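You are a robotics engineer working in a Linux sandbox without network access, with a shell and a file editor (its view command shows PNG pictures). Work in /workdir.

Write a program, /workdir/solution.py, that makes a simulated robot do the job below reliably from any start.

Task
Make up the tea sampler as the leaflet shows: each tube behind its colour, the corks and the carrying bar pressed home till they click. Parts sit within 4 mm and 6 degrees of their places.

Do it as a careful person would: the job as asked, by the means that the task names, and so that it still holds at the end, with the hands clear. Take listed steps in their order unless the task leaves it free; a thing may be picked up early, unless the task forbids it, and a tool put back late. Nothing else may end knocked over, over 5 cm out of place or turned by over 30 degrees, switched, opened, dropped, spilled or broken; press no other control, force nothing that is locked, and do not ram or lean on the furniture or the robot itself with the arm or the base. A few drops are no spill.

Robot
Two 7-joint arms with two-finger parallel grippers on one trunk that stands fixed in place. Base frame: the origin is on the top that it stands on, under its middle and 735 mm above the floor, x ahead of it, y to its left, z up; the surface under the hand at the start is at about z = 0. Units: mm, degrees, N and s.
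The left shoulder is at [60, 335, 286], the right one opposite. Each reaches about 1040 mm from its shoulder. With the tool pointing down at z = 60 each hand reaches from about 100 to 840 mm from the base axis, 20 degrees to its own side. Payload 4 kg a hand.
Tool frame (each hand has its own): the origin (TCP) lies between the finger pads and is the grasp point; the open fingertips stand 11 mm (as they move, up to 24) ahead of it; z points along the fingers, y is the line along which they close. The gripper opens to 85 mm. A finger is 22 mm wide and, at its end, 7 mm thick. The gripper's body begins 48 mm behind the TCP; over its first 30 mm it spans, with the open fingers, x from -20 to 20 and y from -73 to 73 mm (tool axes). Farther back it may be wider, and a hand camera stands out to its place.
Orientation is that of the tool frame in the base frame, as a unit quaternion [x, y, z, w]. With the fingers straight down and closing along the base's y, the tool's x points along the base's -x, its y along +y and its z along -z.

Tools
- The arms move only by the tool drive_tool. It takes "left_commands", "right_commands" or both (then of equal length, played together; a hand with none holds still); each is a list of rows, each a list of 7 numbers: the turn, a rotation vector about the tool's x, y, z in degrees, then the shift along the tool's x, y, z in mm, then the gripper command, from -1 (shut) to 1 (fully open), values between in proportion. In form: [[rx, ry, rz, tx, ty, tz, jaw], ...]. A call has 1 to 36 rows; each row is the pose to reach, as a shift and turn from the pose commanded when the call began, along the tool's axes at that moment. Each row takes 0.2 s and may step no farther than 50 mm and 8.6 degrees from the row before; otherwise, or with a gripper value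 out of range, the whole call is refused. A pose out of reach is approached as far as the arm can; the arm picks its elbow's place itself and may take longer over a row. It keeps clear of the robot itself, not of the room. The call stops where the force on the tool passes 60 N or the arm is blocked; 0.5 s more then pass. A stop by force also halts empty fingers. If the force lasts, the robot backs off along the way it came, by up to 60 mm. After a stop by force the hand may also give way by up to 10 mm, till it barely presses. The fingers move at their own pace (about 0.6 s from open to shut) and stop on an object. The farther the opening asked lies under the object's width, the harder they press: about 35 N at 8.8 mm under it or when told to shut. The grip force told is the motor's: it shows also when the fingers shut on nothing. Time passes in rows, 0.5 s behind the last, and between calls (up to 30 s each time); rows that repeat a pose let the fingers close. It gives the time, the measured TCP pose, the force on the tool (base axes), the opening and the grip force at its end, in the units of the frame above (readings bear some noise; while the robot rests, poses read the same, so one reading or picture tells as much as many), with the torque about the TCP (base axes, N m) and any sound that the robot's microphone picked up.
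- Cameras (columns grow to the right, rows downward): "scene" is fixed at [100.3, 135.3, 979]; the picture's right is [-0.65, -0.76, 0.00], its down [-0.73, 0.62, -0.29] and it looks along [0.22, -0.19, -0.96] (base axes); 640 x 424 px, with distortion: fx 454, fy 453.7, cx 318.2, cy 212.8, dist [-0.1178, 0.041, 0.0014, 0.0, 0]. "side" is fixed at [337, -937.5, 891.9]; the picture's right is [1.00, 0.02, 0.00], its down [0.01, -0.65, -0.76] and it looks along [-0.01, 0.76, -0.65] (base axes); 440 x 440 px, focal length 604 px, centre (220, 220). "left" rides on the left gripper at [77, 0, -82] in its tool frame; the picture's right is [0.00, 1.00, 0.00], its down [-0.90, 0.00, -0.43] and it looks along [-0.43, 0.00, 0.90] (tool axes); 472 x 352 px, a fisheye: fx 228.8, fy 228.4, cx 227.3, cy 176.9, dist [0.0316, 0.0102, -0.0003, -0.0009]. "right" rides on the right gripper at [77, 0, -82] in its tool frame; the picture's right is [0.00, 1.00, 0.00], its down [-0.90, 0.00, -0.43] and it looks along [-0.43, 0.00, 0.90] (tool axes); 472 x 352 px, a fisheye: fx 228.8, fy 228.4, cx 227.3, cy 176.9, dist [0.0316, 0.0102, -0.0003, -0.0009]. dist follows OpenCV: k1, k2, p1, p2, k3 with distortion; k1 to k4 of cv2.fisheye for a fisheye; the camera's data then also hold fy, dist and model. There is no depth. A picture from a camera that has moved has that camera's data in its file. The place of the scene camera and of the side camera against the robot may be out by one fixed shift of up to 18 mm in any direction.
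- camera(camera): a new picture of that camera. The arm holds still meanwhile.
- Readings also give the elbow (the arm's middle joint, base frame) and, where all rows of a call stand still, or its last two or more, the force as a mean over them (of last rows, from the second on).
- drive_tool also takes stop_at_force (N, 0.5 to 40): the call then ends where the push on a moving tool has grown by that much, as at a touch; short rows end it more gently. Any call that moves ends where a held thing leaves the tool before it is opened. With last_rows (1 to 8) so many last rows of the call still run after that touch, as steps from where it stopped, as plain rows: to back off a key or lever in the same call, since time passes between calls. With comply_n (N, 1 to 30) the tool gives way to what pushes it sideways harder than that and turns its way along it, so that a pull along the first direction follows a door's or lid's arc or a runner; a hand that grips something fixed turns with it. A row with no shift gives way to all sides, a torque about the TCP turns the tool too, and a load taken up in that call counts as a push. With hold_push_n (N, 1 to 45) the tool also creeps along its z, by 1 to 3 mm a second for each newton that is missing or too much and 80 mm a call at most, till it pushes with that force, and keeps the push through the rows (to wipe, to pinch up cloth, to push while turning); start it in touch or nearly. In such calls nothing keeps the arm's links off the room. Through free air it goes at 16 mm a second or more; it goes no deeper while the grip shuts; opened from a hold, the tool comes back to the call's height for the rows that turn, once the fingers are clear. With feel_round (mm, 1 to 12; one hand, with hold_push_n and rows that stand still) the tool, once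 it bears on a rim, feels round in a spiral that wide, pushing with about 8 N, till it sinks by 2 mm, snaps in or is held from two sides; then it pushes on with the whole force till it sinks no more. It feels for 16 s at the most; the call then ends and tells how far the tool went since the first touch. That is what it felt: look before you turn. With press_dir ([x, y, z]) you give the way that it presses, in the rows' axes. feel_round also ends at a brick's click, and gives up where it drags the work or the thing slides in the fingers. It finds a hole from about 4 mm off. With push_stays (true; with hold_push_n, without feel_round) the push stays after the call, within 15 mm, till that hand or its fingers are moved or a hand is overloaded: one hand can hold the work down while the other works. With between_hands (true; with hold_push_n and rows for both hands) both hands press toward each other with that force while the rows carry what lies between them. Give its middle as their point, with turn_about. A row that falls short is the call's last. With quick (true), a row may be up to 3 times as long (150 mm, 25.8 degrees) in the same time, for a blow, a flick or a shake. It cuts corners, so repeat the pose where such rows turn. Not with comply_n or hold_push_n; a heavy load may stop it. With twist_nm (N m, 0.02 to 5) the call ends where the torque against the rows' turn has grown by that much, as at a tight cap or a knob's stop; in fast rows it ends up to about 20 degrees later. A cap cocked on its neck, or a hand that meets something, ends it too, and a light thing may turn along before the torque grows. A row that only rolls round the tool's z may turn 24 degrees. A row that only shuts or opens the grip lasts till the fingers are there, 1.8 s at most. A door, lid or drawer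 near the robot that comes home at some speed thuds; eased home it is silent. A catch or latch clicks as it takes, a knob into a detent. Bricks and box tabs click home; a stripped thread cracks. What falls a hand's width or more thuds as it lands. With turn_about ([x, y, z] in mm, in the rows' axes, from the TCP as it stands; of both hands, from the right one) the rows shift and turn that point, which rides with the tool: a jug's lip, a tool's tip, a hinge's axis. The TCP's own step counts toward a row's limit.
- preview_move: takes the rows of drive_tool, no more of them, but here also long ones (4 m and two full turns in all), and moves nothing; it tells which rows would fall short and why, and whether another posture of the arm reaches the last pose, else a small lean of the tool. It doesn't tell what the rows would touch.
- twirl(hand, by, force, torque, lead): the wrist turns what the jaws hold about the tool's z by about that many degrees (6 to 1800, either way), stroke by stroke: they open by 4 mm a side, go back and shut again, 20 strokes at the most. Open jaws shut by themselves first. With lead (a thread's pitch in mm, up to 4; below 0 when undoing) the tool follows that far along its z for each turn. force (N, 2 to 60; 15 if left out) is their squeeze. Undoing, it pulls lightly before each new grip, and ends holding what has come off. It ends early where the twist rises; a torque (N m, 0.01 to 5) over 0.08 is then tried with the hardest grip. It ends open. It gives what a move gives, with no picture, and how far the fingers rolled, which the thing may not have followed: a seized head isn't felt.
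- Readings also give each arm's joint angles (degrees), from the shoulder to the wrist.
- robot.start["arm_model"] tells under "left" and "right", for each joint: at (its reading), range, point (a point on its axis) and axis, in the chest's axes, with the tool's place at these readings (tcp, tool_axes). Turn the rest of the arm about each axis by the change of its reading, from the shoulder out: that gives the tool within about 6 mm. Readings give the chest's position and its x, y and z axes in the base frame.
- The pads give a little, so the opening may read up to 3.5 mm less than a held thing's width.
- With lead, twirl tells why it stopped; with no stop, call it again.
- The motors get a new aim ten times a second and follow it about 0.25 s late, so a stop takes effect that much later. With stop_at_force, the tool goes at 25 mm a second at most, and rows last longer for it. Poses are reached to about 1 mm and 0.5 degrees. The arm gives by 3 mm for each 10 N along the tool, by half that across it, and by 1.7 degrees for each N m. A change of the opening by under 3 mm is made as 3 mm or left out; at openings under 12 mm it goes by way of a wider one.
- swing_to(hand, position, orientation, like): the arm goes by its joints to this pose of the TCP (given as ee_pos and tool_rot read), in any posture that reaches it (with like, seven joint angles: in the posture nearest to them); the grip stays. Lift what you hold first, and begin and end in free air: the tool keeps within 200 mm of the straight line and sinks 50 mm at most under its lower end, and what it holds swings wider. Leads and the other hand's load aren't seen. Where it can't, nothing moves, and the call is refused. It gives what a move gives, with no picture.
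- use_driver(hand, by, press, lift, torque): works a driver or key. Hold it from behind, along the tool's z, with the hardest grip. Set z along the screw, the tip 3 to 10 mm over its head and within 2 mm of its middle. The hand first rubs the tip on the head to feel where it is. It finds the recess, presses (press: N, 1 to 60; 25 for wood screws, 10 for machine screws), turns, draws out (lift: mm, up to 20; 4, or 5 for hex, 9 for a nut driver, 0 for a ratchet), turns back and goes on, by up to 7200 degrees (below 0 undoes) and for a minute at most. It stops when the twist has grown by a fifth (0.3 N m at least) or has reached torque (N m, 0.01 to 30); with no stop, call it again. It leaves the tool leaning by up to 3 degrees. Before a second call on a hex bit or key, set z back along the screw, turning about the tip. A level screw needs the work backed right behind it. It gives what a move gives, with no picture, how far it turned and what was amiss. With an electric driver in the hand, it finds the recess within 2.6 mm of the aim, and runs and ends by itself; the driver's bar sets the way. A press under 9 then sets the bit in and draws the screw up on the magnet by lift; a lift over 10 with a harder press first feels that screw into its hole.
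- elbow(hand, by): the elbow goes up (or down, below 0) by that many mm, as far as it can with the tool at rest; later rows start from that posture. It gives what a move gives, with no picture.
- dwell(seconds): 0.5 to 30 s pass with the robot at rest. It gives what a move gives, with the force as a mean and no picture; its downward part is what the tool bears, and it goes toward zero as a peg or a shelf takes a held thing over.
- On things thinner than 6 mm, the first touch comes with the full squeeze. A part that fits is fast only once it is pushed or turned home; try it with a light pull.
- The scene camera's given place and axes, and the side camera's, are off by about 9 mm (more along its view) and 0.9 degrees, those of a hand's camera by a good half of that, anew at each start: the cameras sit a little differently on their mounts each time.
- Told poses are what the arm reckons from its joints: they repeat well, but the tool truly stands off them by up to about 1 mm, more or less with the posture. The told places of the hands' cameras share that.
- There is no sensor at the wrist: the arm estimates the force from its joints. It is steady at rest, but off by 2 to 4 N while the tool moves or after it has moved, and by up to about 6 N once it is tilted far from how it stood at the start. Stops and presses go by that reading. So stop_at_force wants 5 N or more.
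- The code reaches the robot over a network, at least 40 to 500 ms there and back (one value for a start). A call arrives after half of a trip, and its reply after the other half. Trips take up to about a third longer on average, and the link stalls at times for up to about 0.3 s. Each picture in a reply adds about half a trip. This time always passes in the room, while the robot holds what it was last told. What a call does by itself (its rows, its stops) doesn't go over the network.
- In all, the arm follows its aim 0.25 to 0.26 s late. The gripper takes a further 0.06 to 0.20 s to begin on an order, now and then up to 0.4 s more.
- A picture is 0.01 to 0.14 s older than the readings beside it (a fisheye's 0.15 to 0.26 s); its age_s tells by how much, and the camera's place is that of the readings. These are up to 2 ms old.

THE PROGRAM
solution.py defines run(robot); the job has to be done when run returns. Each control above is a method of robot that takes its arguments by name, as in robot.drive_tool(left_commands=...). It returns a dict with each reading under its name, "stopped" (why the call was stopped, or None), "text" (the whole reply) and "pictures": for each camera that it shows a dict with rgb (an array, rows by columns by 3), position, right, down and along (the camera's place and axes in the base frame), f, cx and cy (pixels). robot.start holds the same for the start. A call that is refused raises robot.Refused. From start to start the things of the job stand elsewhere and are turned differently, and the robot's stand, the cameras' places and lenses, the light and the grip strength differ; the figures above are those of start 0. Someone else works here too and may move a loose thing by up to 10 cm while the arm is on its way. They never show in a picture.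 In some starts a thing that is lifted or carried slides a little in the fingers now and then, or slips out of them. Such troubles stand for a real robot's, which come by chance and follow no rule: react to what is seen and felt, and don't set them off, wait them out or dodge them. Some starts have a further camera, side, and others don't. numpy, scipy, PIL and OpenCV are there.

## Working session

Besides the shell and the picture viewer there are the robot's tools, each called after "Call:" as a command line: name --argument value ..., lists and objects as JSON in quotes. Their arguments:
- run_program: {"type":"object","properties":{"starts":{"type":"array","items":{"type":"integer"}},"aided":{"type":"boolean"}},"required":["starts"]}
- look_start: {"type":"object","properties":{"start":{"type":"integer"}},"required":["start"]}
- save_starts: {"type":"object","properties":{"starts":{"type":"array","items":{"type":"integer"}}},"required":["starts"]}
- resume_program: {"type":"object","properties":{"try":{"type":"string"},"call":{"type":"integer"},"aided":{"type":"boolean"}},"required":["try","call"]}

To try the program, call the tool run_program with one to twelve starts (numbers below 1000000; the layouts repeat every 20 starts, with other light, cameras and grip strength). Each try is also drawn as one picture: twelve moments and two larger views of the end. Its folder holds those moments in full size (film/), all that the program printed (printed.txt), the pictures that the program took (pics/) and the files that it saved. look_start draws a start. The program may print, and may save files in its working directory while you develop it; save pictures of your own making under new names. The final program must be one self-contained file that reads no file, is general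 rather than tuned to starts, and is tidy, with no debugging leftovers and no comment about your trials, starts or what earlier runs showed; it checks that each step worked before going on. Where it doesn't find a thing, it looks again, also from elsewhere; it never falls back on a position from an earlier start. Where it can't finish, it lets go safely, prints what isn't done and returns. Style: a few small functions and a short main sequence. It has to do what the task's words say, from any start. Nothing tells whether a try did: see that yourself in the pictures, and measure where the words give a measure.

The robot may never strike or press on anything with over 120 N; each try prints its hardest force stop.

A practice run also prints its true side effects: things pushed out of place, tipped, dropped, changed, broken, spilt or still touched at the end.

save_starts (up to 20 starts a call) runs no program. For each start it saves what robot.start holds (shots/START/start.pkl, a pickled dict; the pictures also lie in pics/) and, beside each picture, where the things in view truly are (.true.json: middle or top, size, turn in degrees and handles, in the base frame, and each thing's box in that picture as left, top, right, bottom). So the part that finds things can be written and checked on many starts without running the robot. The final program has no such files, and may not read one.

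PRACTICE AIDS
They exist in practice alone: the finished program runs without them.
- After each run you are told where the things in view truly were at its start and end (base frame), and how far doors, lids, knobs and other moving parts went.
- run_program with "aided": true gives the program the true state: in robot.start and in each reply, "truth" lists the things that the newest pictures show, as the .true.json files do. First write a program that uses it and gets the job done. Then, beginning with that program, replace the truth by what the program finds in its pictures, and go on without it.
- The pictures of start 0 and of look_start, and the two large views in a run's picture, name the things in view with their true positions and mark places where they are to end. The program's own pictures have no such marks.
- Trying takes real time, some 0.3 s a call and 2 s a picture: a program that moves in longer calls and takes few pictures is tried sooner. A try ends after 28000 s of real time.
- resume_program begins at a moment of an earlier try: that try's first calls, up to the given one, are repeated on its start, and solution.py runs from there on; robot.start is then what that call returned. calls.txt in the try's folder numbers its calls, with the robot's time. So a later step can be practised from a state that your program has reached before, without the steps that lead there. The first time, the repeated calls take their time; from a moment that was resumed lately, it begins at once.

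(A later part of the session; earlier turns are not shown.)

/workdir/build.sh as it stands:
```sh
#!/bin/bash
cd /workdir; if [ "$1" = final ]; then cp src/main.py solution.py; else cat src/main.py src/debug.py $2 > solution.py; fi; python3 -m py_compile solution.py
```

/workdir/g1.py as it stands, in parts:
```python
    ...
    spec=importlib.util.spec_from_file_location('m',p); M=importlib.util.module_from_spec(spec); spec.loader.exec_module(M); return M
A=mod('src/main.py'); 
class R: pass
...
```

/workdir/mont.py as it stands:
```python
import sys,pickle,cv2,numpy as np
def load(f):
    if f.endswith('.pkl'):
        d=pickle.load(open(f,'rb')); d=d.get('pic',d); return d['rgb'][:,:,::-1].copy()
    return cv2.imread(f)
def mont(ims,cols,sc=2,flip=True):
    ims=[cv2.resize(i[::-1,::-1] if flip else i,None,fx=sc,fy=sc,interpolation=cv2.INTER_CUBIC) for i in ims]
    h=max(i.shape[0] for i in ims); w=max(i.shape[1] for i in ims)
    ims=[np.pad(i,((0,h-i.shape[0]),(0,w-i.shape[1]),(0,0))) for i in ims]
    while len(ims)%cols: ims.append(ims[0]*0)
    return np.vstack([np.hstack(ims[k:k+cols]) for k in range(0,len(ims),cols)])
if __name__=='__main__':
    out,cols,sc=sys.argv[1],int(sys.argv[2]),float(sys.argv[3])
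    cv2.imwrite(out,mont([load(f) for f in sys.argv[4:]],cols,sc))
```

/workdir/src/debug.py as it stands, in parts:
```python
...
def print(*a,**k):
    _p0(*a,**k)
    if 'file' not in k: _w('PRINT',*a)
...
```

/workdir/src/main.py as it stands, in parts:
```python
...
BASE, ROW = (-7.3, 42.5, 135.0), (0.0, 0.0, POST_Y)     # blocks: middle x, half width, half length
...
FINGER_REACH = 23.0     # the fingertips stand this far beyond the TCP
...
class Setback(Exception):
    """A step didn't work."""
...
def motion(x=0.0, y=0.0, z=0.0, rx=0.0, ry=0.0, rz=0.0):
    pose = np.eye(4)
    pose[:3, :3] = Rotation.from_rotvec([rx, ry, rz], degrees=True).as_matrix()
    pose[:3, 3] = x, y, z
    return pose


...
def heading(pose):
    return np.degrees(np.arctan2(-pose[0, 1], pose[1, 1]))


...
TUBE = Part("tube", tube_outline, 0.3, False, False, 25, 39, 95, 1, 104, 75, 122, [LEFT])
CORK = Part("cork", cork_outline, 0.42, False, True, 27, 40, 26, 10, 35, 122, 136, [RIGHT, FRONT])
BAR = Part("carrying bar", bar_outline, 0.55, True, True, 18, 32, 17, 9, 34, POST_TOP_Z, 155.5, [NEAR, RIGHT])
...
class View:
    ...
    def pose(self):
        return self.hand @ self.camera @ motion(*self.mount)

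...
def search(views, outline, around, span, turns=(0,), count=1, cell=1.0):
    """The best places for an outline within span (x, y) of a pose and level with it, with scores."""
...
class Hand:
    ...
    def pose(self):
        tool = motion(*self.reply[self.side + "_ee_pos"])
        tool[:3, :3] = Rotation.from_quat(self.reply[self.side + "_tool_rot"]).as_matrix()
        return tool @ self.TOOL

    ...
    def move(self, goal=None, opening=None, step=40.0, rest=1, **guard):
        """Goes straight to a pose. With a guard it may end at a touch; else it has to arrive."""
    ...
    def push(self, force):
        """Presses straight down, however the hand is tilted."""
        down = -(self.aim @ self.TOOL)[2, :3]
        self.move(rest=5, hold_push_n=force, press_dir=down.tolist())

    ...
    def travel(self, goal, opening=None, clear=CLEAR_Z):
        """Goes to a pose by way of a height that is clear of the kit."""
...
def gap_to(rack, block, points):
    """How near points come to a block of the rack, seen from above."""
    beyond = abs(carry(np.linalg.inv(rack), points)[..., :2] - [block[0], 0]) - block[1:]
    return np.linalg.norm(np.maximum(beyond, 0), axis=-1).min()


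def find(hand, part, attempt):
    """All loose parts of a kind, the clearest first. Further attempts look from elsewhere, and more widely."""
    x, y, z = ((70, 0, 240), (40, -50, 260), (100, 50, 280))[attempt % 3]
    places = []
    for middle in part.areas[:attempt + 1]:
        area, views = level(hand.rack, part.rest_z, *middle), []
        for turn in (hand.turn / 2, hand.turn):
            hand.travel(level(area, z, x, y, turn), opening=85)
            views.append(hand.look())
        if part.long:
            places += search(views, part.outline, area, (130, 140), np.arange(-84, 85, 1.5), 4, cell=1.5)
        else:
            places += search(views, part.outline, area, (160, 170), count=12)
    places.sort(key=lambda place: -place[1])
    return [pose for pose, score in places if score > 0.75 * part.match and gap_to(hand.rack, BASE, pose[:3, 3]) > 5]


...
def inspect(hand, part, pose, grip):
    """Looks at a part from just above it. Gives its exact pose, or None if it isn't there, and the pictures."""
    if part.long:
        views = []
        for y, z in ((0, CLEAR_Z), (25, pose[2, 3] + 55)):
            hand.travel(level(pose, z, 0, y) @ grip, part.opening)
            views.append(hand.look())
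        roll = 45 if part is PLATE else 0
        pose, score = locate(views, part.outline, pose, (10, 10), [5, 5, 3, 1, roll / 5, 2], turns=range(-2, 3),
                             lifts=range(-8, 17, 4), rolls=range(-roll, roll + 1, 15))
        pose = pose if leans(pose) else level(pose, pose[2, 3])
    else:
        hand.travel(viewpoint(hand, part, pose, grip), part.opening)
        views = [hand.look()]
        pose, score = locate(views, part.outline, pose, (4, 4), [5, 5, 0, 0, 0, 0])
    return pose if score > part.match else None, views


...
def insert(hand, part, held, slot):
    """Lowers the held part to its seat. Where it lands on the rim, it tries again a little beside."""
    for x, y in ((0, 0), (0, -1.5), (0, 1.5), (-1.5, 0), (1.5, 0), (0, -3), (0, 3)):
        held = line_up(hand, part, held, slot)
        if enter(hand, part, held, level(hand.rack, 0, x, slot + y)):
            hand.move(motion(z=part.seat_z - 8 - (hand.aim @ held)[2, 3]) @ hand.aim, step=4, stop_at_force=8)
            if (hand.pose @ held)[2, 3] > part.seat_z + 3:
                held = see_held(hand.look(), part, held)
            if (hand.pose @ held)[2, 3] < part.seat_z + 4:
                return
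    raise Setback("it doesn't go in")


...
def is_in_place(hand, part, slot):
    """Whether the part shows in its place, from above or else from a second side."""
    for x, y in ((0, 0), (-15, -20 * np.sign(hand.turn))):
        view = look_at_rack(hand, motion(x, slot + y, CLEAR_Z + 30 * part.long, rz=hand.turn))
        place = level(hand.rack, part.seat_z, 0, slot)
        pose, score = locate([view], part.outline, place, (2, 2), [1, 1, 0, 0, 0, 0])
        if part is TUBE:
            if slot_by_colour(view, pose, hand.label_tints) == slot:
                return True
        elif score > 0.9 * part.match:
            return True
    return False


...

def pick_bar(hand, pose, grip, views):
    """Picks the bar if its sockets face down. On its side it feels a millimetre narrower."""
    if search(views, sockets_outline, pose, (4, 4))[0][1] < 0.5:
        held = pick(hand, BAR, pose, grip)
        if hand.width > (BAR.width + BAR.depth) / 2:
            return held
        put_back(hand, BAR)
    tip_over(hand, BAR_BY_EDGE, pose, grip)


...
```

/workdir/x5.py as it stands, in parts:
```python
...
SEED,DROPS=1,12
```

View /workdir/v/a.png

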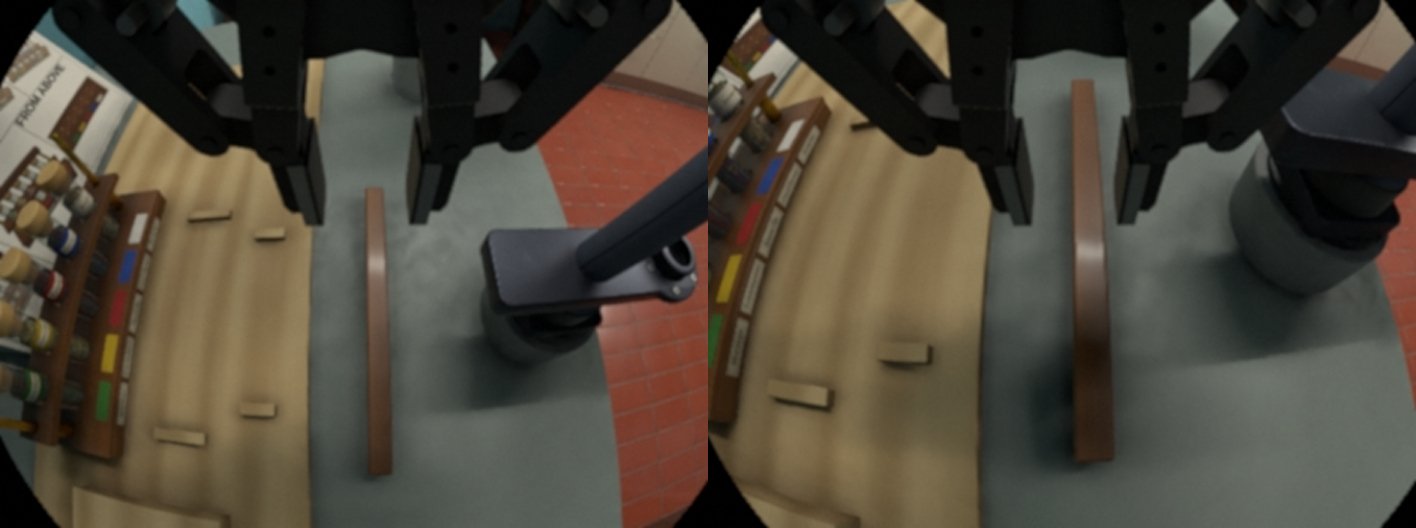

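```bash
cd /workdir; grep -n "locate bar_outline .* 155.5 .*score 0.44" runs/02[6-9]*/log.txt runs/04[45]*/log.txt | cut -c1-200; f=$(grep -l "locate bar_outline .* 155.5 .*score 0.44" runs/02[6-9]*/log.txt runs/04[45]*/log.txt | head -1); grep -B14 -A8 "155.5 .*score 0.44" $f | cut -c1-170 | sed 's/ el \[.*\] j [-0-9 ]*//' | head -50
```

```text
runs/026_start110/log.txt:574:    locate bar_outline [ 424.17 -103.31  155.5     0.      0.      0.08] score 0.44 d [3.35 0.22 0.   0.   0.   0.  ] TRUE carrying bar d [  0.17  -0.31 -11.5 ] yaw -89.0
runs/026_start110/log.txt:578:    locate bar_outline [ 423.45 -103.21  155.5     0.      0.     -0.03] score 0.44 d [2.72 0.5  0.   0.   0.   0.  ] TRUE sampler rack d [9.45 0.79 6.5 ] yaw -90.0 tilt 
    enter carrying bar True off [-0.15 -0.2  -5.03] clicked False
#348 565.5 r insert  {'stop_at_force': 8} [421.8, -102.7, 168.6] F [1.1, 1.2, 0.7] w 17.9 40.4['stopped in row 5 (right hand
#349 567.4 r press  {'hold_push_n': 12} [422.0, -102.5, 168.5] F [-2.7, 0.3, 12.0] w 17.9 40.8
#350 569.4 r press  {'hold_push_n': 18} [422.0, -102.4, 168.5] F [-3.4, -1.3, 17.5] w 17.9 41.3
#351 571.3 r press  {'hold_push_n': 24} [422.3, -102.3, 168.5] F [-4.0, -2.9, 22.4] w 17.9 40.2
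#352 573.2 r press  {'hold_push_n': 30} [422.7, -101.8, 168.6] F [-4.8, -2.8, 30.3] w 17.9 40.6
#353 575.1 r press  {'hold_push_n': 38} [423.3, -101.5, 164.9] F [-2.9, -2.5, 34.6] w 17.9 40.7
    press False
#354 577.5 r let_go   [423.1, -101.4, 164.8] F [2.2, 0.5, -0.7] w 30.1 0.0
#355 578.8 r is_in_place   [422.4, -102.5, 222.3] F [2.9, 1.3, -1.5] w 30.1 0.0
#356 579.9 r is_in_place swing_to  [421.9, -102.7, 240.2] F [-0.2, 0.6, 0.8] w 30.1 0.1
#357 581.0 r is_in_place   [420.6, -104.0, 230.5] F [2.4, -0.1, 2.3] w 30.1 0.0
#358 PIC 079_r_is_in_place
    look_at_rack rack [ 420.82 -103.53    0.08] share 0.92
    locate bar_outline [ 424.17 -103.31  155.5     0.      0.      0.08] score 0.44 d [3.35 0.22 0.   0.   0.   0.  ] TRUE carrying bar d [  0.17  -0.31 -11.5 ] yaw -89.0
#359 582.5 r is_in_place   [405.1, -83.9, 230.2] F [2.7, 0.5, -0.6] w 30.1 0.0
#360 PIC 080_r_is_in_place
    look_at_rack rack [ 420.73 -103.71   -0.03] share 0.97
    locate bar_outline [ 423.45 -103.21  155.5     0.      0.     -0.03] score 0.44 d [2.72 0.5  0.   0.   0.   0.  ] TRUE sampler rack d [9.45 0.79 6.5 ] yaw -90.0 tilt 
    is_in_place carrying bar 0 False
#361 585.0 r find   [290.5, -153.7, 259.7] F [0.4, -0.1, 0.1] w 85.1 0.2
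#362 PIC 081_r_find
#363 587.4 r find   [290.9, -153.6, 259.9] F [1.2, -0.2, -0.6] w 85.1 0.0
#364 PIC 082_r_find
    search (380,-110):0.65 (380,-80):0.63 (380,-171):0.54 (363,-131):0.52
    choose_grip turn -90 tilt -0 reach 372
#365 590.3 r inspect   [363.4, -130.2, 199.8] F [1.4, -0.4, -0.2] w 31.7 0.1
```

```bash
cd /workdir; cat > st2.py <<'E'
import glob,re,numpy as np
real=[];ghost=[];ins=[]
for f in sorted(glob.glob('runs/02[78]*/log.txt')+glob.glob('runs/04[45]*/log.txt')):
    L=open(f).read().split('\n'); n=5
    for i,l in enumerate(L):
        if l.startswith('    search') and 'l_find' in L[i-1]:
            s=[float(x) for x in re.findall(r':(\S+)',l)]
            real.append(s[0]); ghost.append(s[n]); 
        if 'is_in_place tube' in l and l.endswith('True'): n-=1
        if 'locate tube_outline' in l and 'l_inspect' in L[i-1]: ins.append(float(re.search(r'score (\S+)',l).group(1)))
for a in (real,ghost,ins): print(len(a),np.percentile(a,[0,1,5,50,95,100]).round(2))
E
python3 st2.py
```

```text
240 [0.38 0.39 0.43 0.56 0.69 0.73]
240 [0.2  0.22 0.24 0.32 0.38 0.4 ]
241 [0.04 0.4  0.44 0.54 0.6  0.63]
```

```bash
cd /workdir; python3 - <<'E'
s=open('src/main.py').read()
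def rep(a,b):
    global s
    assert s.count(a)==1,a
    s=s.replace(a,b)
rep('cork_outline, 0.42,','cork_outline, 0.32,')
rep('''    return [pose for pose, score in places if score > 0.75 * part.match and gap_to(hand.rack, BASE, pose[:3, 3]) > 5]''',
'''    return [pose for pose, score in places
            if score > min(part.match, 0.38) and gap_to(hand.rack, BASE, pose[:3, 3]) > 5]''')
rep('elif score > 0.9 * part.match:','elif score > 0.5:')
rep('lifts=range(-8, 17, 4), rolls','lifts=range(-16, 17, 4), rolls')
rep('''    for x, y in ((0, 0), (0, -1.5), (0, 1.5), (-1.5, 0), (1.5, 0), (0, -3), (0, 3)):
''','''    for x, y in sorted(product((0, -1.5, 1.5), (0, -1.5, 1.5, -3, 3)), key=np.linalg.norm)[:11]:
''')
open('src/main.py','w').write(s)
from itertools import product; import numpy as np
print(sorted(product((0, -1.5, 1.5), (0, -1.5, 1.5, -3, 3)), key=np.linalg.norm)[:11])
E
cat x5.py; cat > sl.py <<'E'
import glob,re
for f in sorted(glob.glob('runs/0[2-4]*/log.txt')):
    n=int(f[5:8])
    if 30<=n<=43: continue
    L=open(f).read().split('\n')
    for i,l in enumerate(L):
        if l.startswith('PRINT') and 'slipped' in l:
            p=[x for x in L[i-4:i] if x.startswith('#') and ' F [' in x]
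            print(f[5:17],l[6:20],' -> '.join(' '.join(x.split()[1:4])+re.search(r'\[.*?\]',x).group(0) for x in p[-2:]))
E
python3 sl.py
```

```text
[(0, 0), (0, -1.5), (0, 1.5), (-1.5, 0), (1.5, 0), (-1.5, -1.5), (-1.5, 1.5), (1.5, -1.5), (1.5, 1.5), (0, -3), (0, 3)]


import random as _rd
def _st(robot,name):
    T=[t for t in robot.camera(camera='right')['truth']+robot.camera(camera='scene')['truth'] if t['name']==name]
    return (T[0]['centre'],T[0]['tilt'],T[0]['yaw']) if T else None
def run(robot):
    _rd.seed(SEED)
    hand = Hand(robot, "right", -90)
    hand.travel(motion(330,-30,300,rz=-45),85)
    prepare(hand,sight_rack(hand.look(),motion(400),(250,350)))
    for k in range(DROPS+1):
        if k==DROPS:
            fit_all(hand,BAR,[0]); hand.park(); _w('RES end',_st(robot,'carrying bar')); return
        for attempt in range(12):
            try:
                held,slot=fetch(hand,BAR,[0],attempt); t=_st(robot,'carrying bar')
                if t and t[1]>20: raise Setback('WRONG WAY UP')
                _w('RES got',attempt,t); break
            except Setback as e: put_back(hand,BAR); _w('RES  ',attempt,str(e)[:28],_st(robot,'carrying bar'))
        else: hand.rise(240); return
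        hand.rise(203)
        at=level(hand.rack,_rd.uniform(90,203),_rd.uniform(-165,-95),_rd.uniform(-15,15),_rd.uniform(-95,-85))@motion(rx=_rd.uniform(-15,15),ry=_rd.uniform(-10,10))
        with suppress(Setback): hand.move(at)
        hand.let_go(); hand.adrift=True; hand.move(level(hand.aim,250)); _w('RES dropped',_st(robot,'carrying bar'))
SEED,DROPS=1,12
022_start36/ hole plate: it 55.0 r pick[309.9, -104.0, 62.8] -> 56.5 r line_up[310.2, -104.2, 191.2]
026_start117 carrying bar:  517.4 r pick[240.7, -54.8, 72.9] -> 518.6 r line_up[240.8, -54.6, 176.7]
026_start129 cork: it slipp 444.5 r line_up[259.8, -212.6, 203.3] -> 445.8 r line_up[286.0, -143.4, 202.7]
027_start119 cork: it slipp 523.8 r line_up[300.8, -315.3, 203.5] -> 525.2 r line_up[343.9, -205.8, 202.9]
028_start130 carrying bar:  585.5 r pick[241.0, -104.1, 71.1] -> 587.0 r line_up[241.1, -104.4, 198.1]
028_start130 carrying bar:  615.8 r pick[235.9, -104.3, 70.2] -> 617.3 r line_up[235.8, -104.4, 200.3]
028_start134 carrying bar:  686.3 r pick[241.3, -53.5, 72.0] -> 687.8 r line_up[241.3, -54.0, 184.4]
028_start134 carrying bar:  722.1 r line_up[165.9, -49.3, 199.5] -> 723.8 r line_up[291.5, -54.7, 201.1]
028_start140 hole plate: it 61.7 r pick[310.8, -4.0, 63.0] -> 63.2 r line_up[310.6, -4.1, 191.4]
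044_start143 cork: it slipp 524.0 r line_up[445.8, -367.4, 203.3] -> 525.8 r line_up[433.0, -154.6, 203.0]
044_start145 hole plate: it 57.4 r pick[329.0, 8.4, 32.5] -> 58.8 r pick[329.5, 8.3, 62.3]
044_start146 cork: it slipp 537.6 r pick[301.0, -374.4, 44.9] -> 539.3 r pick[301.1, -374.1, 75.2]
045_start163 carrying bar:  653.5 r pick[239.6, -4.3, 71.9] -> 655.5 r line_up[239.6, -4.7, 199.8]
```

```bash
cd /workdir; python3 - <<'E'
s=open('src/main.py').read()
def rep(a,b):
    global s
    assert s.count(a)==1,a
    s=s.replace(a,b)
rep('''def pick_bar(hand, pose, grip, views):
    """Picks the bar if its sockets face down. On its side it feels a millimetre narrower."""
''','''def drag_away(hand, pose, grip):
    """Draws a part away from the rack's front with the shut fingertips, to make room for a grip."""
    top = motion(*pose[:3, 3], rz=heading(hand.rack)) @ motion(ry=-15) @ motion(z=FINGER_REACH) @ grip
    hand.travel(motion(z=15) @ top, opening=0)
    hand.move(motion(z=-6) @ top, step=3, stop_at_force=6)
    hand.move(motion(*-22 * hand.rack[:3, 0]) @ hand.aim, step=2, rest=3, hold_push_n=8)
    raise Setback("it lay too near the rack and has been drawn away")


def pick_bar(hand, pose, grip, views):
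    """Picks the bar if its sockets face down. On its side it feels a millimetre narrower."""
    if gap_to(hand.rack, BASE, pose[:3, 3]) < 25:
        drag_away(hand, pose, grip)
''')
open('src/main.py','w').write(s)
s=open('x5.py').read()
s=s.replace("_rd.uniform(90,203),_rd.uniform(-165,-95)","_rd.uniform(*ZR),_rd.uniform(*XR)").replace("SEED,DROPS=1,12","SEED,DROPS,ZR,XR=1,6,(90,203),(-165,-95)")
open('x5.py','w').write(s)
E
./build.sh dev x5.py
```

```text
(no output)
```

Call:
resume_program --try "028_start131" --call 320 --aided true

```text
start 131: the program ran to its end; ended at 1076 s after 319 calls; force stops 0; side effects: none; picture: runs/046_start131/film.png
truly, at the start (base frame, mm): hole plate middle [263.0, 13.0, 21.0], turned -92.0 degrees; green tea tube middle [241.0, 196.0, 57.0], turned -90.0 degrees; yellow tea tube middle [241.0, 316.0, 57.0], turned -90.0 degrees; red tea tube middle [341.0, 226.0, 57.0], turned -90.0 degrees; blue tea tube middle [241.0, 256.0, 57.0], turned -90.0 degrees; white tea tube middle [341.0, 286.0, 57.0], turned -90.0 degrees; cork middle [236.0, -194.0, 22.0], turned -42.0 degrees; cork middle [251.0, -264.0, 22.0], turned -90.0 degrees; cork middle [251.0, -324.0, 22.0], turned -90.0 degrees; cork middle [331.0, -234.0, 22.0], turned -90.0 degrees; cork middle [331.0, -294.0, 22.0], turned -90.0 degrees; carrying bar middle [191.0, -4.0, 26.0], turned -90.0 degrees; sampler leaflet middle [574.0, -116.0, 133.0], turned -92.0 degrees; sampler rack middle [363.0, -4.0, 79.0], turned -90.0 degrees; sampler work board middle [301.0, -4.0, 16.0], turned -90.0 degrees
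truly, at the end (base frame, mm): hole plate middle [372.0, -4.0, 71.0], turned -90.0 degrees; green tea tube middle [371.0, 82.0, 75.0], turned -90.0 degrees; yellow tea tube middle [371.0, 39.0, 75.0], turned -90.0 degrees; red tea tube middle [372.0, -4.0, 75.0], turned -90.0 degrees; blue tea tube middle [372.0, -47.0, 75.0], turned -90.0 degrees; white tea tube middle [372.0, -90.0, 75.0], turned -90.0 degrees; cork middle [372.0, -47.0, 123.0], turned -101.0 degrees; cork middle [372.0, -4.0, 123.0], turned -150.0 degrees; cork middle [371.0, 82.0, 123.0], turned -119.0 degrees; cork middle [372.0, -90.0, 123.0], turned -90.0 degrees; cork middle [371.0, 39.0, 123.0], turned -90.0 degrees; carrying bar middle [297.0, -21.0, 18.0], turned -90.0 degrees; sampler rack middle [364.0, -4.0, 79.0], turned -90.0 degrees; sampler work board middle [301.0, -4.0, 16.0], turned -90.0 degrees; sampler leaflet middle [574.0, -116.0, 133.0], turned -92.0 degrees
```

```bash
cd /workdir; grep RES runs/046*/log.txt | cut -c1-120; grep -E "drag_away| pick  |locate bar" runs/046*/log.txt | sed 's/ el \[.*\] j [-0-9 ]*//' | cut -c1-190 | tail -32
```

```text
RES got 0 ([191.0, -4.0, 55.0], 0, -90.0)
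RES dropped ([266.0, 4.0, 26.0], 0, -92.0)
RES got 0 ([266.0, 4.0, 56.0], 0, -92.0)
RES dropped ([308.0, -22.0, 18.0], 180, -91.0)
RES   0 it lay too near the rack and ([304.0, -22.0, 18.0], 90, -86.0)
RES   1 it lay too near the rack and ([294.0, -22.0, 21.0], 46, -90.0)
RES   2 it lay too near the rack and ([296.0, -22.0, 21.0], 31, -90.0)
RES   3 it lay too near the rack and ([285.0, -22.0, 29.0], 41, -90.0)
RES   4 it lay too near the rack and ([296.0, -22.0, 21.0], 32, -90.0)
RES   5 it lay too near the rack and ([286.0, -22.0, 29.0], 36, -90.0)
RES   6 it lay too near the rack and ([297.0, -22.0, 21.0], 34, -90.0)
RES   7 the fingers missed it ([296.0, -22.0, 21.0], 30, -90.0)
RES   8 it lay too near the rack and ([296.0, -22.0, 21.0], 30, -90.0)
RES   9 it lay too near the rack and ([298.0, -22.0, 21.0], 27, -90.0)
RES   10 it lay too near the rack and ([298.0, -22.0, 21.0], 29, -90.0)
RES   11 it lay too near the rack and ([297.0, -21.0, 18.0], 0, -90.0)
#185 876.8 r drag_away  {'stop_at_force': 12} [302.2, -20.6, 63.3] F [-0.1, -0.2, -0.2] w 0.0 23.2
#186 878.8 r drag_away  {'stop_at_force': 6} [301.4, -20.3, 51.1] F [0.1, -0.7, 0.5] w 0.0 23.5['stopped in row 7 (right hand): touch']
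#187 882.3 r drag_away  {'hold_push_n': 8} [280.6, -20.3, 50.2] F [-3.3, -2.0, 10.1] w 0.0 23.0
    locate bar_outline [295.98 -27.79  56.08   0.19  -0.    -0.08] score 0.72 d [ 1.89 -7.19 22.08  0.19  0.   -0.03] TRUE carrying bar d [-0.02 -5.79 23.08] yaw -90.0 tilt 30
#203 911.0 r pick  {'stop_at_force': 12} [295.9, -27.7, 91.4] F [-1.2, 0.2, 0.9] w 32.5 0.2
#204 913.0 r pick  {'stop_at_force': 8} [296.2, -28.3, 65.1] F [-0.6, -0.4, 0.8] w 32.5 0.1
#205 914.4 r pick   [296.3, -28.3, 65.1] F [-0.6, -0.4, 0.8] w 0.0 24.1
#206 915.9 r pick   [296.3, -28.3, 65.1] F [-0.7, -0.4, 0.7] w 32.0 0.1
    locate bar_outline [297.17 -27.17  55.6    0.39  -0.    -0.02] score 0.70 d [-1.43 -8.06 21.6   0.39 -0.    0.03] TRUE carrying bar d [ 1.17 -5.17 22.6 ] yaw -90.0 tilt 30
#221 940.7 r drag_away   [299.0, 6.1, 199.8] F [-0.4, -0.1, 0.4] w 32.0 0.1
#222 941.9 r drag_away   [291.7, -27.5, 200.5] F [0.1, 0.3, 1.5] w 0.0 23.4
#223 947.0 r drag_away  {'stop_at_force': 12} [291.3, -27.4, 92.8] F [0.0, -0.6, 0.9] w 0.0 23.8
#224 949.5 r drag_away  {'stop_at_force': 6} [291.3, -27.1, 72.1] F [0.3, 0.4, 1.6] w 0.0 23.6
#225 953.1 r drag_away  {'hold_push_n': 8} [276.0, -27.0, 45.0] F [-1.2, 0.8, 1.5] w 0.0 23.7
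    locate bar_outline [296.48 -27.4   55.4    0.56  -0.    -0.08] score 0.72 d [ 0.89 -8.3  21.4   0.56 -0.   -0.03] TRUE carrying bar d [ 0.48 -5.4  22.4 ] yaw -90.0 tilt 30
#241 980.4 r drag_away   [295.6, 5.7, 200.4] F [-0.1, -0.2, 0.6] w 31.6 0.1
#242 981.6 r drag_away   [290.2, -27.7, 199.9] F [1.2, 0.4, 0.4] w 0.0 23.6
#243 986.8 r drag_away  {'stop_at_force': 12} [290.4, -27.4, 92.1] F [0.0, -0.8, 0.6] w 0.0 24.0
#244 989.2 r drag_away  {'stop_at_force': 6} [290.1, -27.4, 71.6] F [-0.4, -0.4, 0.8] w 0.0 24.1
#245 992.8 r drag_away  {'hold_push_n': 8} [276.3, -27.8, 42.1] F [-0.4, -0.6, 1.3] w 0.0 24.1
    locate bar_outline [299.46 -26.68  52.73   0.19  -0.    -0.2 ] score 0.71 d [-5.13 -7.58 18.73  0.19  0.   -0.14] TRUE carrying bar d [ 1.46 -4.68 20.73] yaw -90.0 tilt 27
#261 1020.6 r drag_away   [304.9, 5.7, 200.5] F [-0.6, -0.3, 1.6] w 32.5 0.1
#262 1021.8 r drag_away   [293.2, -26.8, 200.2] F [0.1, 1.0, 0.4] w 0.0 24.1
#263 1027.0 r drag_away  {'stop_at_force': 12} [293.7, -26.8, 89.6] F [-0.3, 0.2, 1.2] w 0.0 24.5
#264 1029.5 r drag_away  {'stop_at_force': 6} [293.4, -27.0, 69.2] F [0.4, -0.4, 1.2] w 0.0 24.2
#265 1033.1 r drag_away  {'hold_push_n': 8} [277.9, -26.5, 44.0] F [-1.2, 0.6, 3.5] w 0.0 24.2
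    locate bar_outline [298.03 -26.73  52.12   0.5   -0.    -0.15] score 0.71 d [-0.56 -7.63 18.12  0.5  -0.   -0.1 ] TRUE carrying bar d [ 0.03 -4.73 20.12] yaw -90.0 tilt 27
#281 1059.9 r drag_away   [298.3, 6.2, 200.0] F [-1.2, -0.5, 0.8] w 31.6 0.0
#282 1061.1 r drag_away   [292.3, -26.6, 200.1] F [-0.7, 0.5, 1.0] w 0.0 24.6
#283 1066.4 r drag_away  {'stop_at_force': 12} [291.9, -26.8, 88.8] F [-0.2, 0.0, 0.5] w 0.0 24.3
#284 1068.8 r drag_away  {'stop_at_force': 6} [292.2, -26.7, 68.5] F [0.8, 0.3, 0.1] w 0.0 24.1
#285 1072.5 r drag_away  {'hold_push_n': 8} [276.8, -27.2, 42.9] F [0.2, 0.3, 1.5] w 0.0 24.1
```

```bash
cd /workdir; grep -E "drag_away|locate bar|RES" runs/046*/log.txt | sed 's/ el \[.*\] j [-0-9 ]*//' | cut -c1-190 | sed -n 4,36p; ls runs/046*/*inspect*.pkl | sed -n 5,16p | tr '\n' ' '; python3 mont.py v/a.png 3 1 $(ls runs/046*/*inspect*.pkl | sed -n '6p;8p;10p;12p;14p;16p')
```

```text
    locate bar_outline [265.75   5.15  31.6   -1.34   0.02  -2.45] score 0.85 d [ 1.53  1.81 -2.4  -1.35 -0.01  0.61] TRUE carrying bar d [-0.25  1.15 -2.4 ] yaw -92.0 tilt 0
RES got 0 ([266.0, 4.0, 56.0], 0, -92.0)
RES dropped ([308.0, -22.0, 18.0], 180, -91.0)
    locate bar_outline [308.14 -21.24  26.16  -0.31   0.    -0.81] score 0.87 d [ 3.54 -5.12 -7.84 -0.31  0.   -0.76] TRUE carrying bar d [0.14 0.76 0.16] yaw -91.0 tilt 180
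#63 629.9 r drag_away   [304.7, 8.5, 200.6] F [0.7, -0.7, 0.8] w 31.6 0.1
#64 631.2 r drag_away   [302.6, -21.3, 199.8] F [1.5, -0.4, 0.1] w 0.0 24.5
#65 637.5 r drag_away  {'stop_at_force': 12} [302.1, -21.4, 63.5] F [0.0, -0.3, 1.6] w 0.0 24.2
#66 639.7 r drag_away  {'stop_at_force': 6} [302.4, -21.6, 50.0] F [-0.5, -0.1, 0.6] w 0.0 24.3['stopped in row 8 (right hand): touch']
#67 643.1 r drag_away  {'hold_push_n': 8} [282.0, -21.2, 44.1] F [0.0, 0.0, 1.2] w 0.0 24.3
RES   0 it lay too near the rack and ([304.0, -22.0, 18.0], 90, -86.0)
    locate bar_outline [303.73 -20.35  25.57  -1.17  -0.04   3.96] score 0.79 d [ 5.14 -0.01 -8.43 -1.18 -0.01  1.02] TRUE carrying bar d [-0.27  1.65 -1.43] yaw -86.0 tilt 90
#83 670.5 r drag_away   [297.0, 4.2, 200.9] F [-0.3, -0.6, 0.8] w 31.6 0.1
#84 671.9 r drag_away   [297.7, -20.7, 199.7] F [0.5, -0.6, 0.1] w 0.0 24.5
#85 678.3 r drag_away  {'stop_at_force': 12} [298.2, -20.4, 63.0] F [-0.1, -0.4, 1.1] w 0.0 24.5
#86 680.3 r drag_away  {'stop_at_force': 6} [297.4, -21.3, 51.1] F [-0.4, -0.6, 2.1] w 0.0 24.3['stopped in row 7 (right hand): touch']
#87 683.9 r drag_away  {'hold_push_n': 8} [276.4, -20.0, 48.7] F [-2.3, -3.1, 9.1] w 0.0 24.1
RES   1 it lay too near the rack and ([294.0, -22.0, 21.0], 46, -90.0)
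    locate bar_outline [302.51 -20.44  25.35  -1.15   0.    -0.02] score 0.77 d [ 2.41 -1.33 -8.65 -1.15  0.    0.03] TRUE carrying bar d [ 0.51  1.56 -1.65] yaw -90.0 tilt 90
#103 710.2 r drag_away   [300.4, 5.7, 200.2] F [0.2, 0.2, 1.1] w 32.0 0.2
#104 711.5 r drag_away   [296.5, -20.3, 200.4] F [1.1, -0.5, 0.4] w 0.0 23.2
#105 717.8 r drag_away  {'stop_at_force': 12} [296.5, -20.5, 62.6] F [-1.1, -1.0, 1.7] w 0.0 22.5
#106 719.6 r drag_away  {'stop_at_force': 6} [296.8, -20.9, 51.1] F [-1.9, -1.0, 2.3] w 0.0 22.6['stopped in row 6 (right hand): touch']
#107 723.2 r drag_away  {'hold_push_n': 8} [276.2, -20.1, 45.0] F [-1.0, -0.4, 1.2] w 0.0 22.5
RES   2 it lay too near the rack and ([296.0, -22.0, 21.0], 31, -90.0)
    locate bar_outline [298.23 -20.87  26.4   -0.62   0.    -0.18] score 0.67 d [ 4.13 -1.76 -7.6  -0.62 -0.   -0.12] TRUE carrying bar d [ 2.23  1.13 -6.6 ] yaw -90.0 tilt 31
#123 750.2 r drag_away   [293.9, 5.4, 200.1] F [0.1, -0.2, 0.7] w 31.6 0.1
#124 751.5 r drag_away   [292.2, -20.7, 200.3] F [-0.1, 0.6, 0.6] w 0.0 24.4
#125 757.8 r drag_away  {'stop_at_force': 12} [292.0, -20.8, 63.5] F [0.7, 0.1, 1.3] w 0.0 23.9
#126 759.5 r drag_away  {'stop_at_force': 6} [293.2, -20.3, 55.7] F [0.7, 0.5, 1.5] w 0.0 24.6['stopped in row 6 (right hand): touch']
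#127 763.2 r drag_away  {'hold_push_n': 8} [270.4, -20.4, 58.5] F [-0.1, -0.7, 9.3] w 0.0 24.0
RES   3 it lay too near the rack and ([285.0, -22.0, 29.0], 41, -90.0)
    locate bar_outline [308.15 -20.52  25.77  -0.95   0.    -0.15] score 0.81 d [ 6.55  0.09 -8.23 -0.95 -0.   -0.1 ] TRUE carrying bar d [ 0.15  1.48 -1.23] yaw -90.0 tilt 90
#143 790.8 r drag_away   [301.7, 4.5, 200.1] F [0.4, -0.6, 0.6] w 32.5 0.1
runs/046_start131/019_r_inspect.pkl runs/046_start131/020_r_inspect.pkl runs/046_start131/025_r_inspect.pkl runs/046_start131/026_r_inspect.pkl runs/046_start131/031_r_inspect.pkl runs/046_start131/032_r_inspect.pkl runs/046_start131/037_r_inspect.pkl runs/046_start131/038_r_inspect.pkl runs/046_start131/043_r_inspect.pkl runs/046_start131/044_r_inspect.pkl runs/046_start131/049_r_inspect.pkl runs/046_start131/050_r_inspect.pkl 
```

View /workdir/v/a.png

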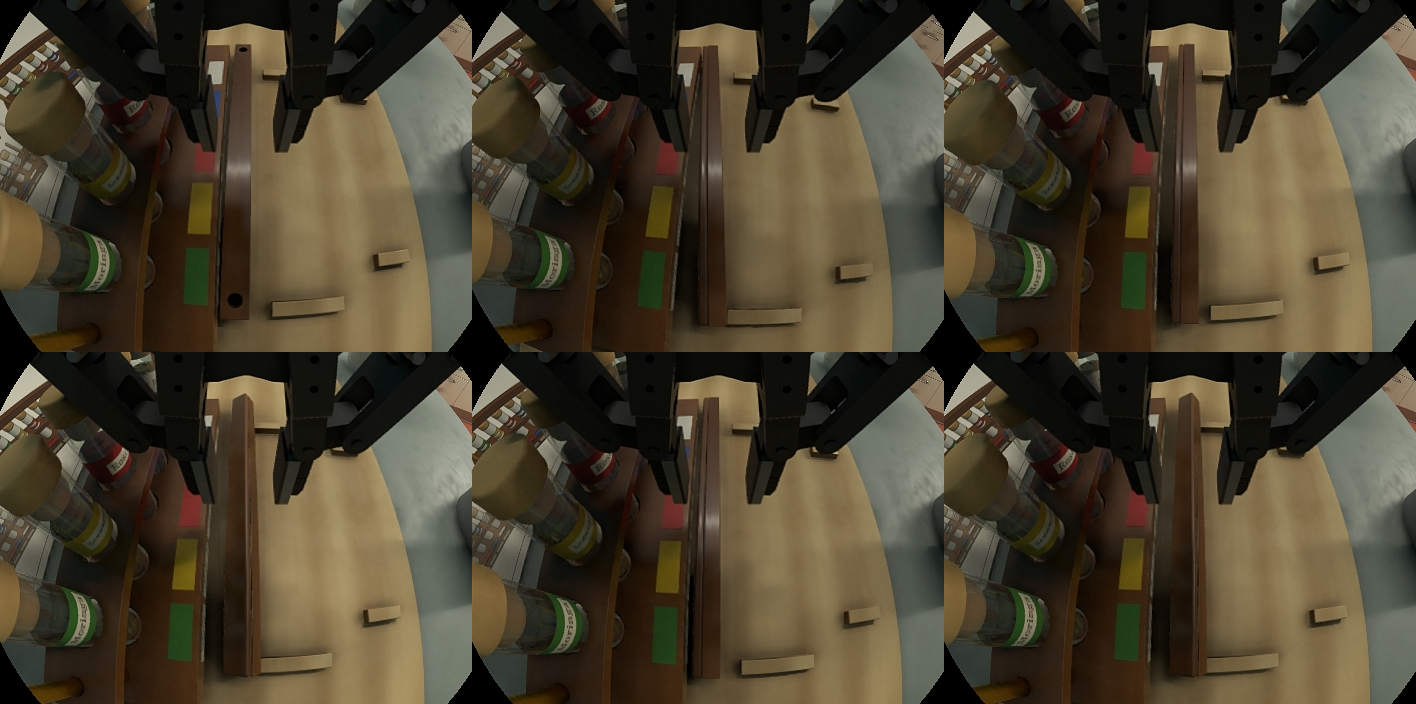

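```bash
cd /workdir; python3 - <<'E'
s=open('src/main.py').read()
a=s.index('def drag_away'); b=s.index('def pick_bar')
s=s[:a]+'''def draw_out(hand, pose, grip):
    """Draws a part that lies along the rack's foot out to the right, with the shut fingertips on its top."""
    top = motion(*pose[:3, 3], rz=heading(hand.rack)) @ motion(2, ry=-10) @ motion(z=FINGER_REACH) @ grip
    hand.travel(motion(z=15) @ top, opening=0)
    hand.move(motion(z=-6) @ top, step=3, stop_at_force=6)
    hand.push(8)
    hand.move(motion(*-180 * hand.rack[:3, 1]) @ hand.aim, step=6, rest=3, hold_push_n=8)
    raise Setback("it lay too near the rack and has been drawn out")


'''+s[b:]
s=s.replace('''< 25:
        drag_away(hand''','''< 28:
        draw_out(hand''')
open('src/main.py','w').write(s)
E
./build.sh dev x5.py
```

```text
(no output)
```

Call:
resume_program --try "028_start131" --call 320 --aided true

```text
start 131: the program ran to its end; ended at 1213 s after 378 calls; force stops 0; side effects: none; picture: runs/047_start131/film.png
truly, at the start (base frame, mm): hole plate middle [263.0, 13.0, 21.0], turned -92.0 degrees; green tea tube middle [241.0, 196.0, 57.0], turned -90.0 degrees; yellow tea tube middle [241.0, 316.0, 57.0], turned -90.0 degrees; red tea tube middle [341.0, 226.0, 57.0], turned -90.0 degrees; blue tea tube middle [241.0, 256.0, 57.0], turned -90.0 degrees; white tea tube middle [341.0, 286.0, 57.0], turned -90.0 degrees; cork middle [236.0, -194.0, 22.0], turned -42.0 degrees; cork middle [251.0, -264.0, 22.0], turned -90.0 degrees; cork middle [251.0, -324.0, 22.0], turned -90.0 degrees; cork middle [331.0, -234.0, 22.0], turned -90.0 degrees; cork middle [331.0, -294.0, 22.0], turned -90.0 degrees; carrying bar middle [191.0, -4.0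, 26.0], turned -90.0 degrees; sampler leaflet middle [574.0, -116.0, 133.0], turned -92.0 degrees; sampler rack middle [363.0, -4.0, 79.0], turned -90.0 degrees; sampler work board middle [301.0, -4.0, 16.0], turned -90.0 degrees
truly, at the end (base frame, mm): hole plate middle [371.0, -4.0, 71.0], turned -90.0 degrees; green tea tube middle [371.0, 82.0, 75.0], turned -90.0 degrees; yellow tea tube middle [371.0, 39.0, 75.0], turned -90.0 degrees; red tea tube middle [372.0, -4.0, 75.0], turned -90.0 degrees; blue tea tube middle [372.0, -47.0, 75.0], turned -90.0 degrees; white tea tube middle [372.0, -90.0, 75.0], turned -90.0 degrees; cork middle [372.0, -47.0, 123.0], turned -101.0 degrees; cork middle [372.0, -4.0, 123.0], turned -151.0 degrees; cork middle [371.0, 82.0, 123.0], turned -119.0 degrees; cork middle [372.0, -90.0, 123.0], turned -90.0 degrees; cork middle [371.0, 39.0, 123.0], turned -90.0 degrees; carrying bar middle [291.0, -270.0, 18.0], turned -150.0 degrees; sampler rack middle [364.0, -4.0, 79.0], turned -90.0 degrees; sampler leaflet middle [574.0, -116.0, 133.0], turned -92.0 degrees; sampler work board middle [301.0, -4.0, 16.0], turned -90.0 degrees
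```

```bash
cd /workdir; grep RES runs/047*/log.txt | cut -c1-120; grep -E "draw_out" runs/047*/log.txt | sed 's/ el \[.*\] j [-0-9 ]*//' | cut -c1-190 | head -14
```

```text
RES got 0 ([190.0, -4.0, 56.0], 0, -90.0)
RES dropped ([266.0, 3.0, 26.0], 0, -93.0)
RES got 0 ([265.0, 2.0, 56.0], 0, -93.0)
RES dropped ([299.0, -21.0, 18.0], 180, -92.0)
RES   0 it lay too near the rack and ([300.0, -178.0, 17.0], 180, -95.0)
RES   1 it lay the wrong way up and  ([292.0, -273.0, 18.0], 90, -150.0)
RES   2 something is in the hand's w ([291.0, -273.0, 18.0], 90, -150.0)
RES   3 something is in the hand's w ([291.0, -272.0, 18.0], 90, -150.0)
RES   4 something is in the hand's w ([292.0, -272.0, 18.0], 90, -150.0)
RES   5 something is in the hand's w ([291.0, -272.0, 18.0], 90, -150.0)
RES   6 something is in the hand's w ([291.0, -272.0, 18.0], 90, -150.0)
RES   7 something is in the hand's w ([291.0, -271.0, 18.0], 90, -150.0)
RES   8 something is in the hand's w ([291.0, -271.0, 18.0], 90, -150.0)
RES   9 something is in the hand's w ([291.0, -271.0, 18.0], 90, -150.0)
RES   10 something is in the hand's w ([291.0, -271.0, 18.0], 90, -150.0)
RES   11 something is in the hand's w ([291.0, -270.0, 18.0], 90, -150.0)
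#63 629.7 r draw_out   [298.0, 5.7, 199.7] F [-0.5, -0.7, -0.1] w 31.6 0.1
#64 630.9 r draw_out   [297.0, -19.2, 200.3] F [1.0, -0.6, 0.4] w 0.0 24.3
#65 637.2 r draw_out  {'stop_at_force': 12} [296.9, -19.5, 63.4] F [-0.6, -0.1, 1.3] w 0.0 24.1
#66 639.2 r draw_out  {'stop_at_force': 6} [296.9, -20.3, 50.0] F [-0.9, -0.8, 1.4] w 0.0 23.8['stopped in row 7 (right hand): touch']
#67 641.1 r draw_out  {'hold_push_n': 8} [297.0, -20.0, 49.9] F [-1.5, -1.8, 7.7] w 0.0 24.2
#68 647.3 r draw_out  {'hold_push_n': 8} [297.6, -181.1, 50.0] F [-1.1, 1.9, 7.5] w 0.0 24.4['right hand out of reach, approached as far as the arm can: row 28 (row 28: joint 4 at its end (1
```

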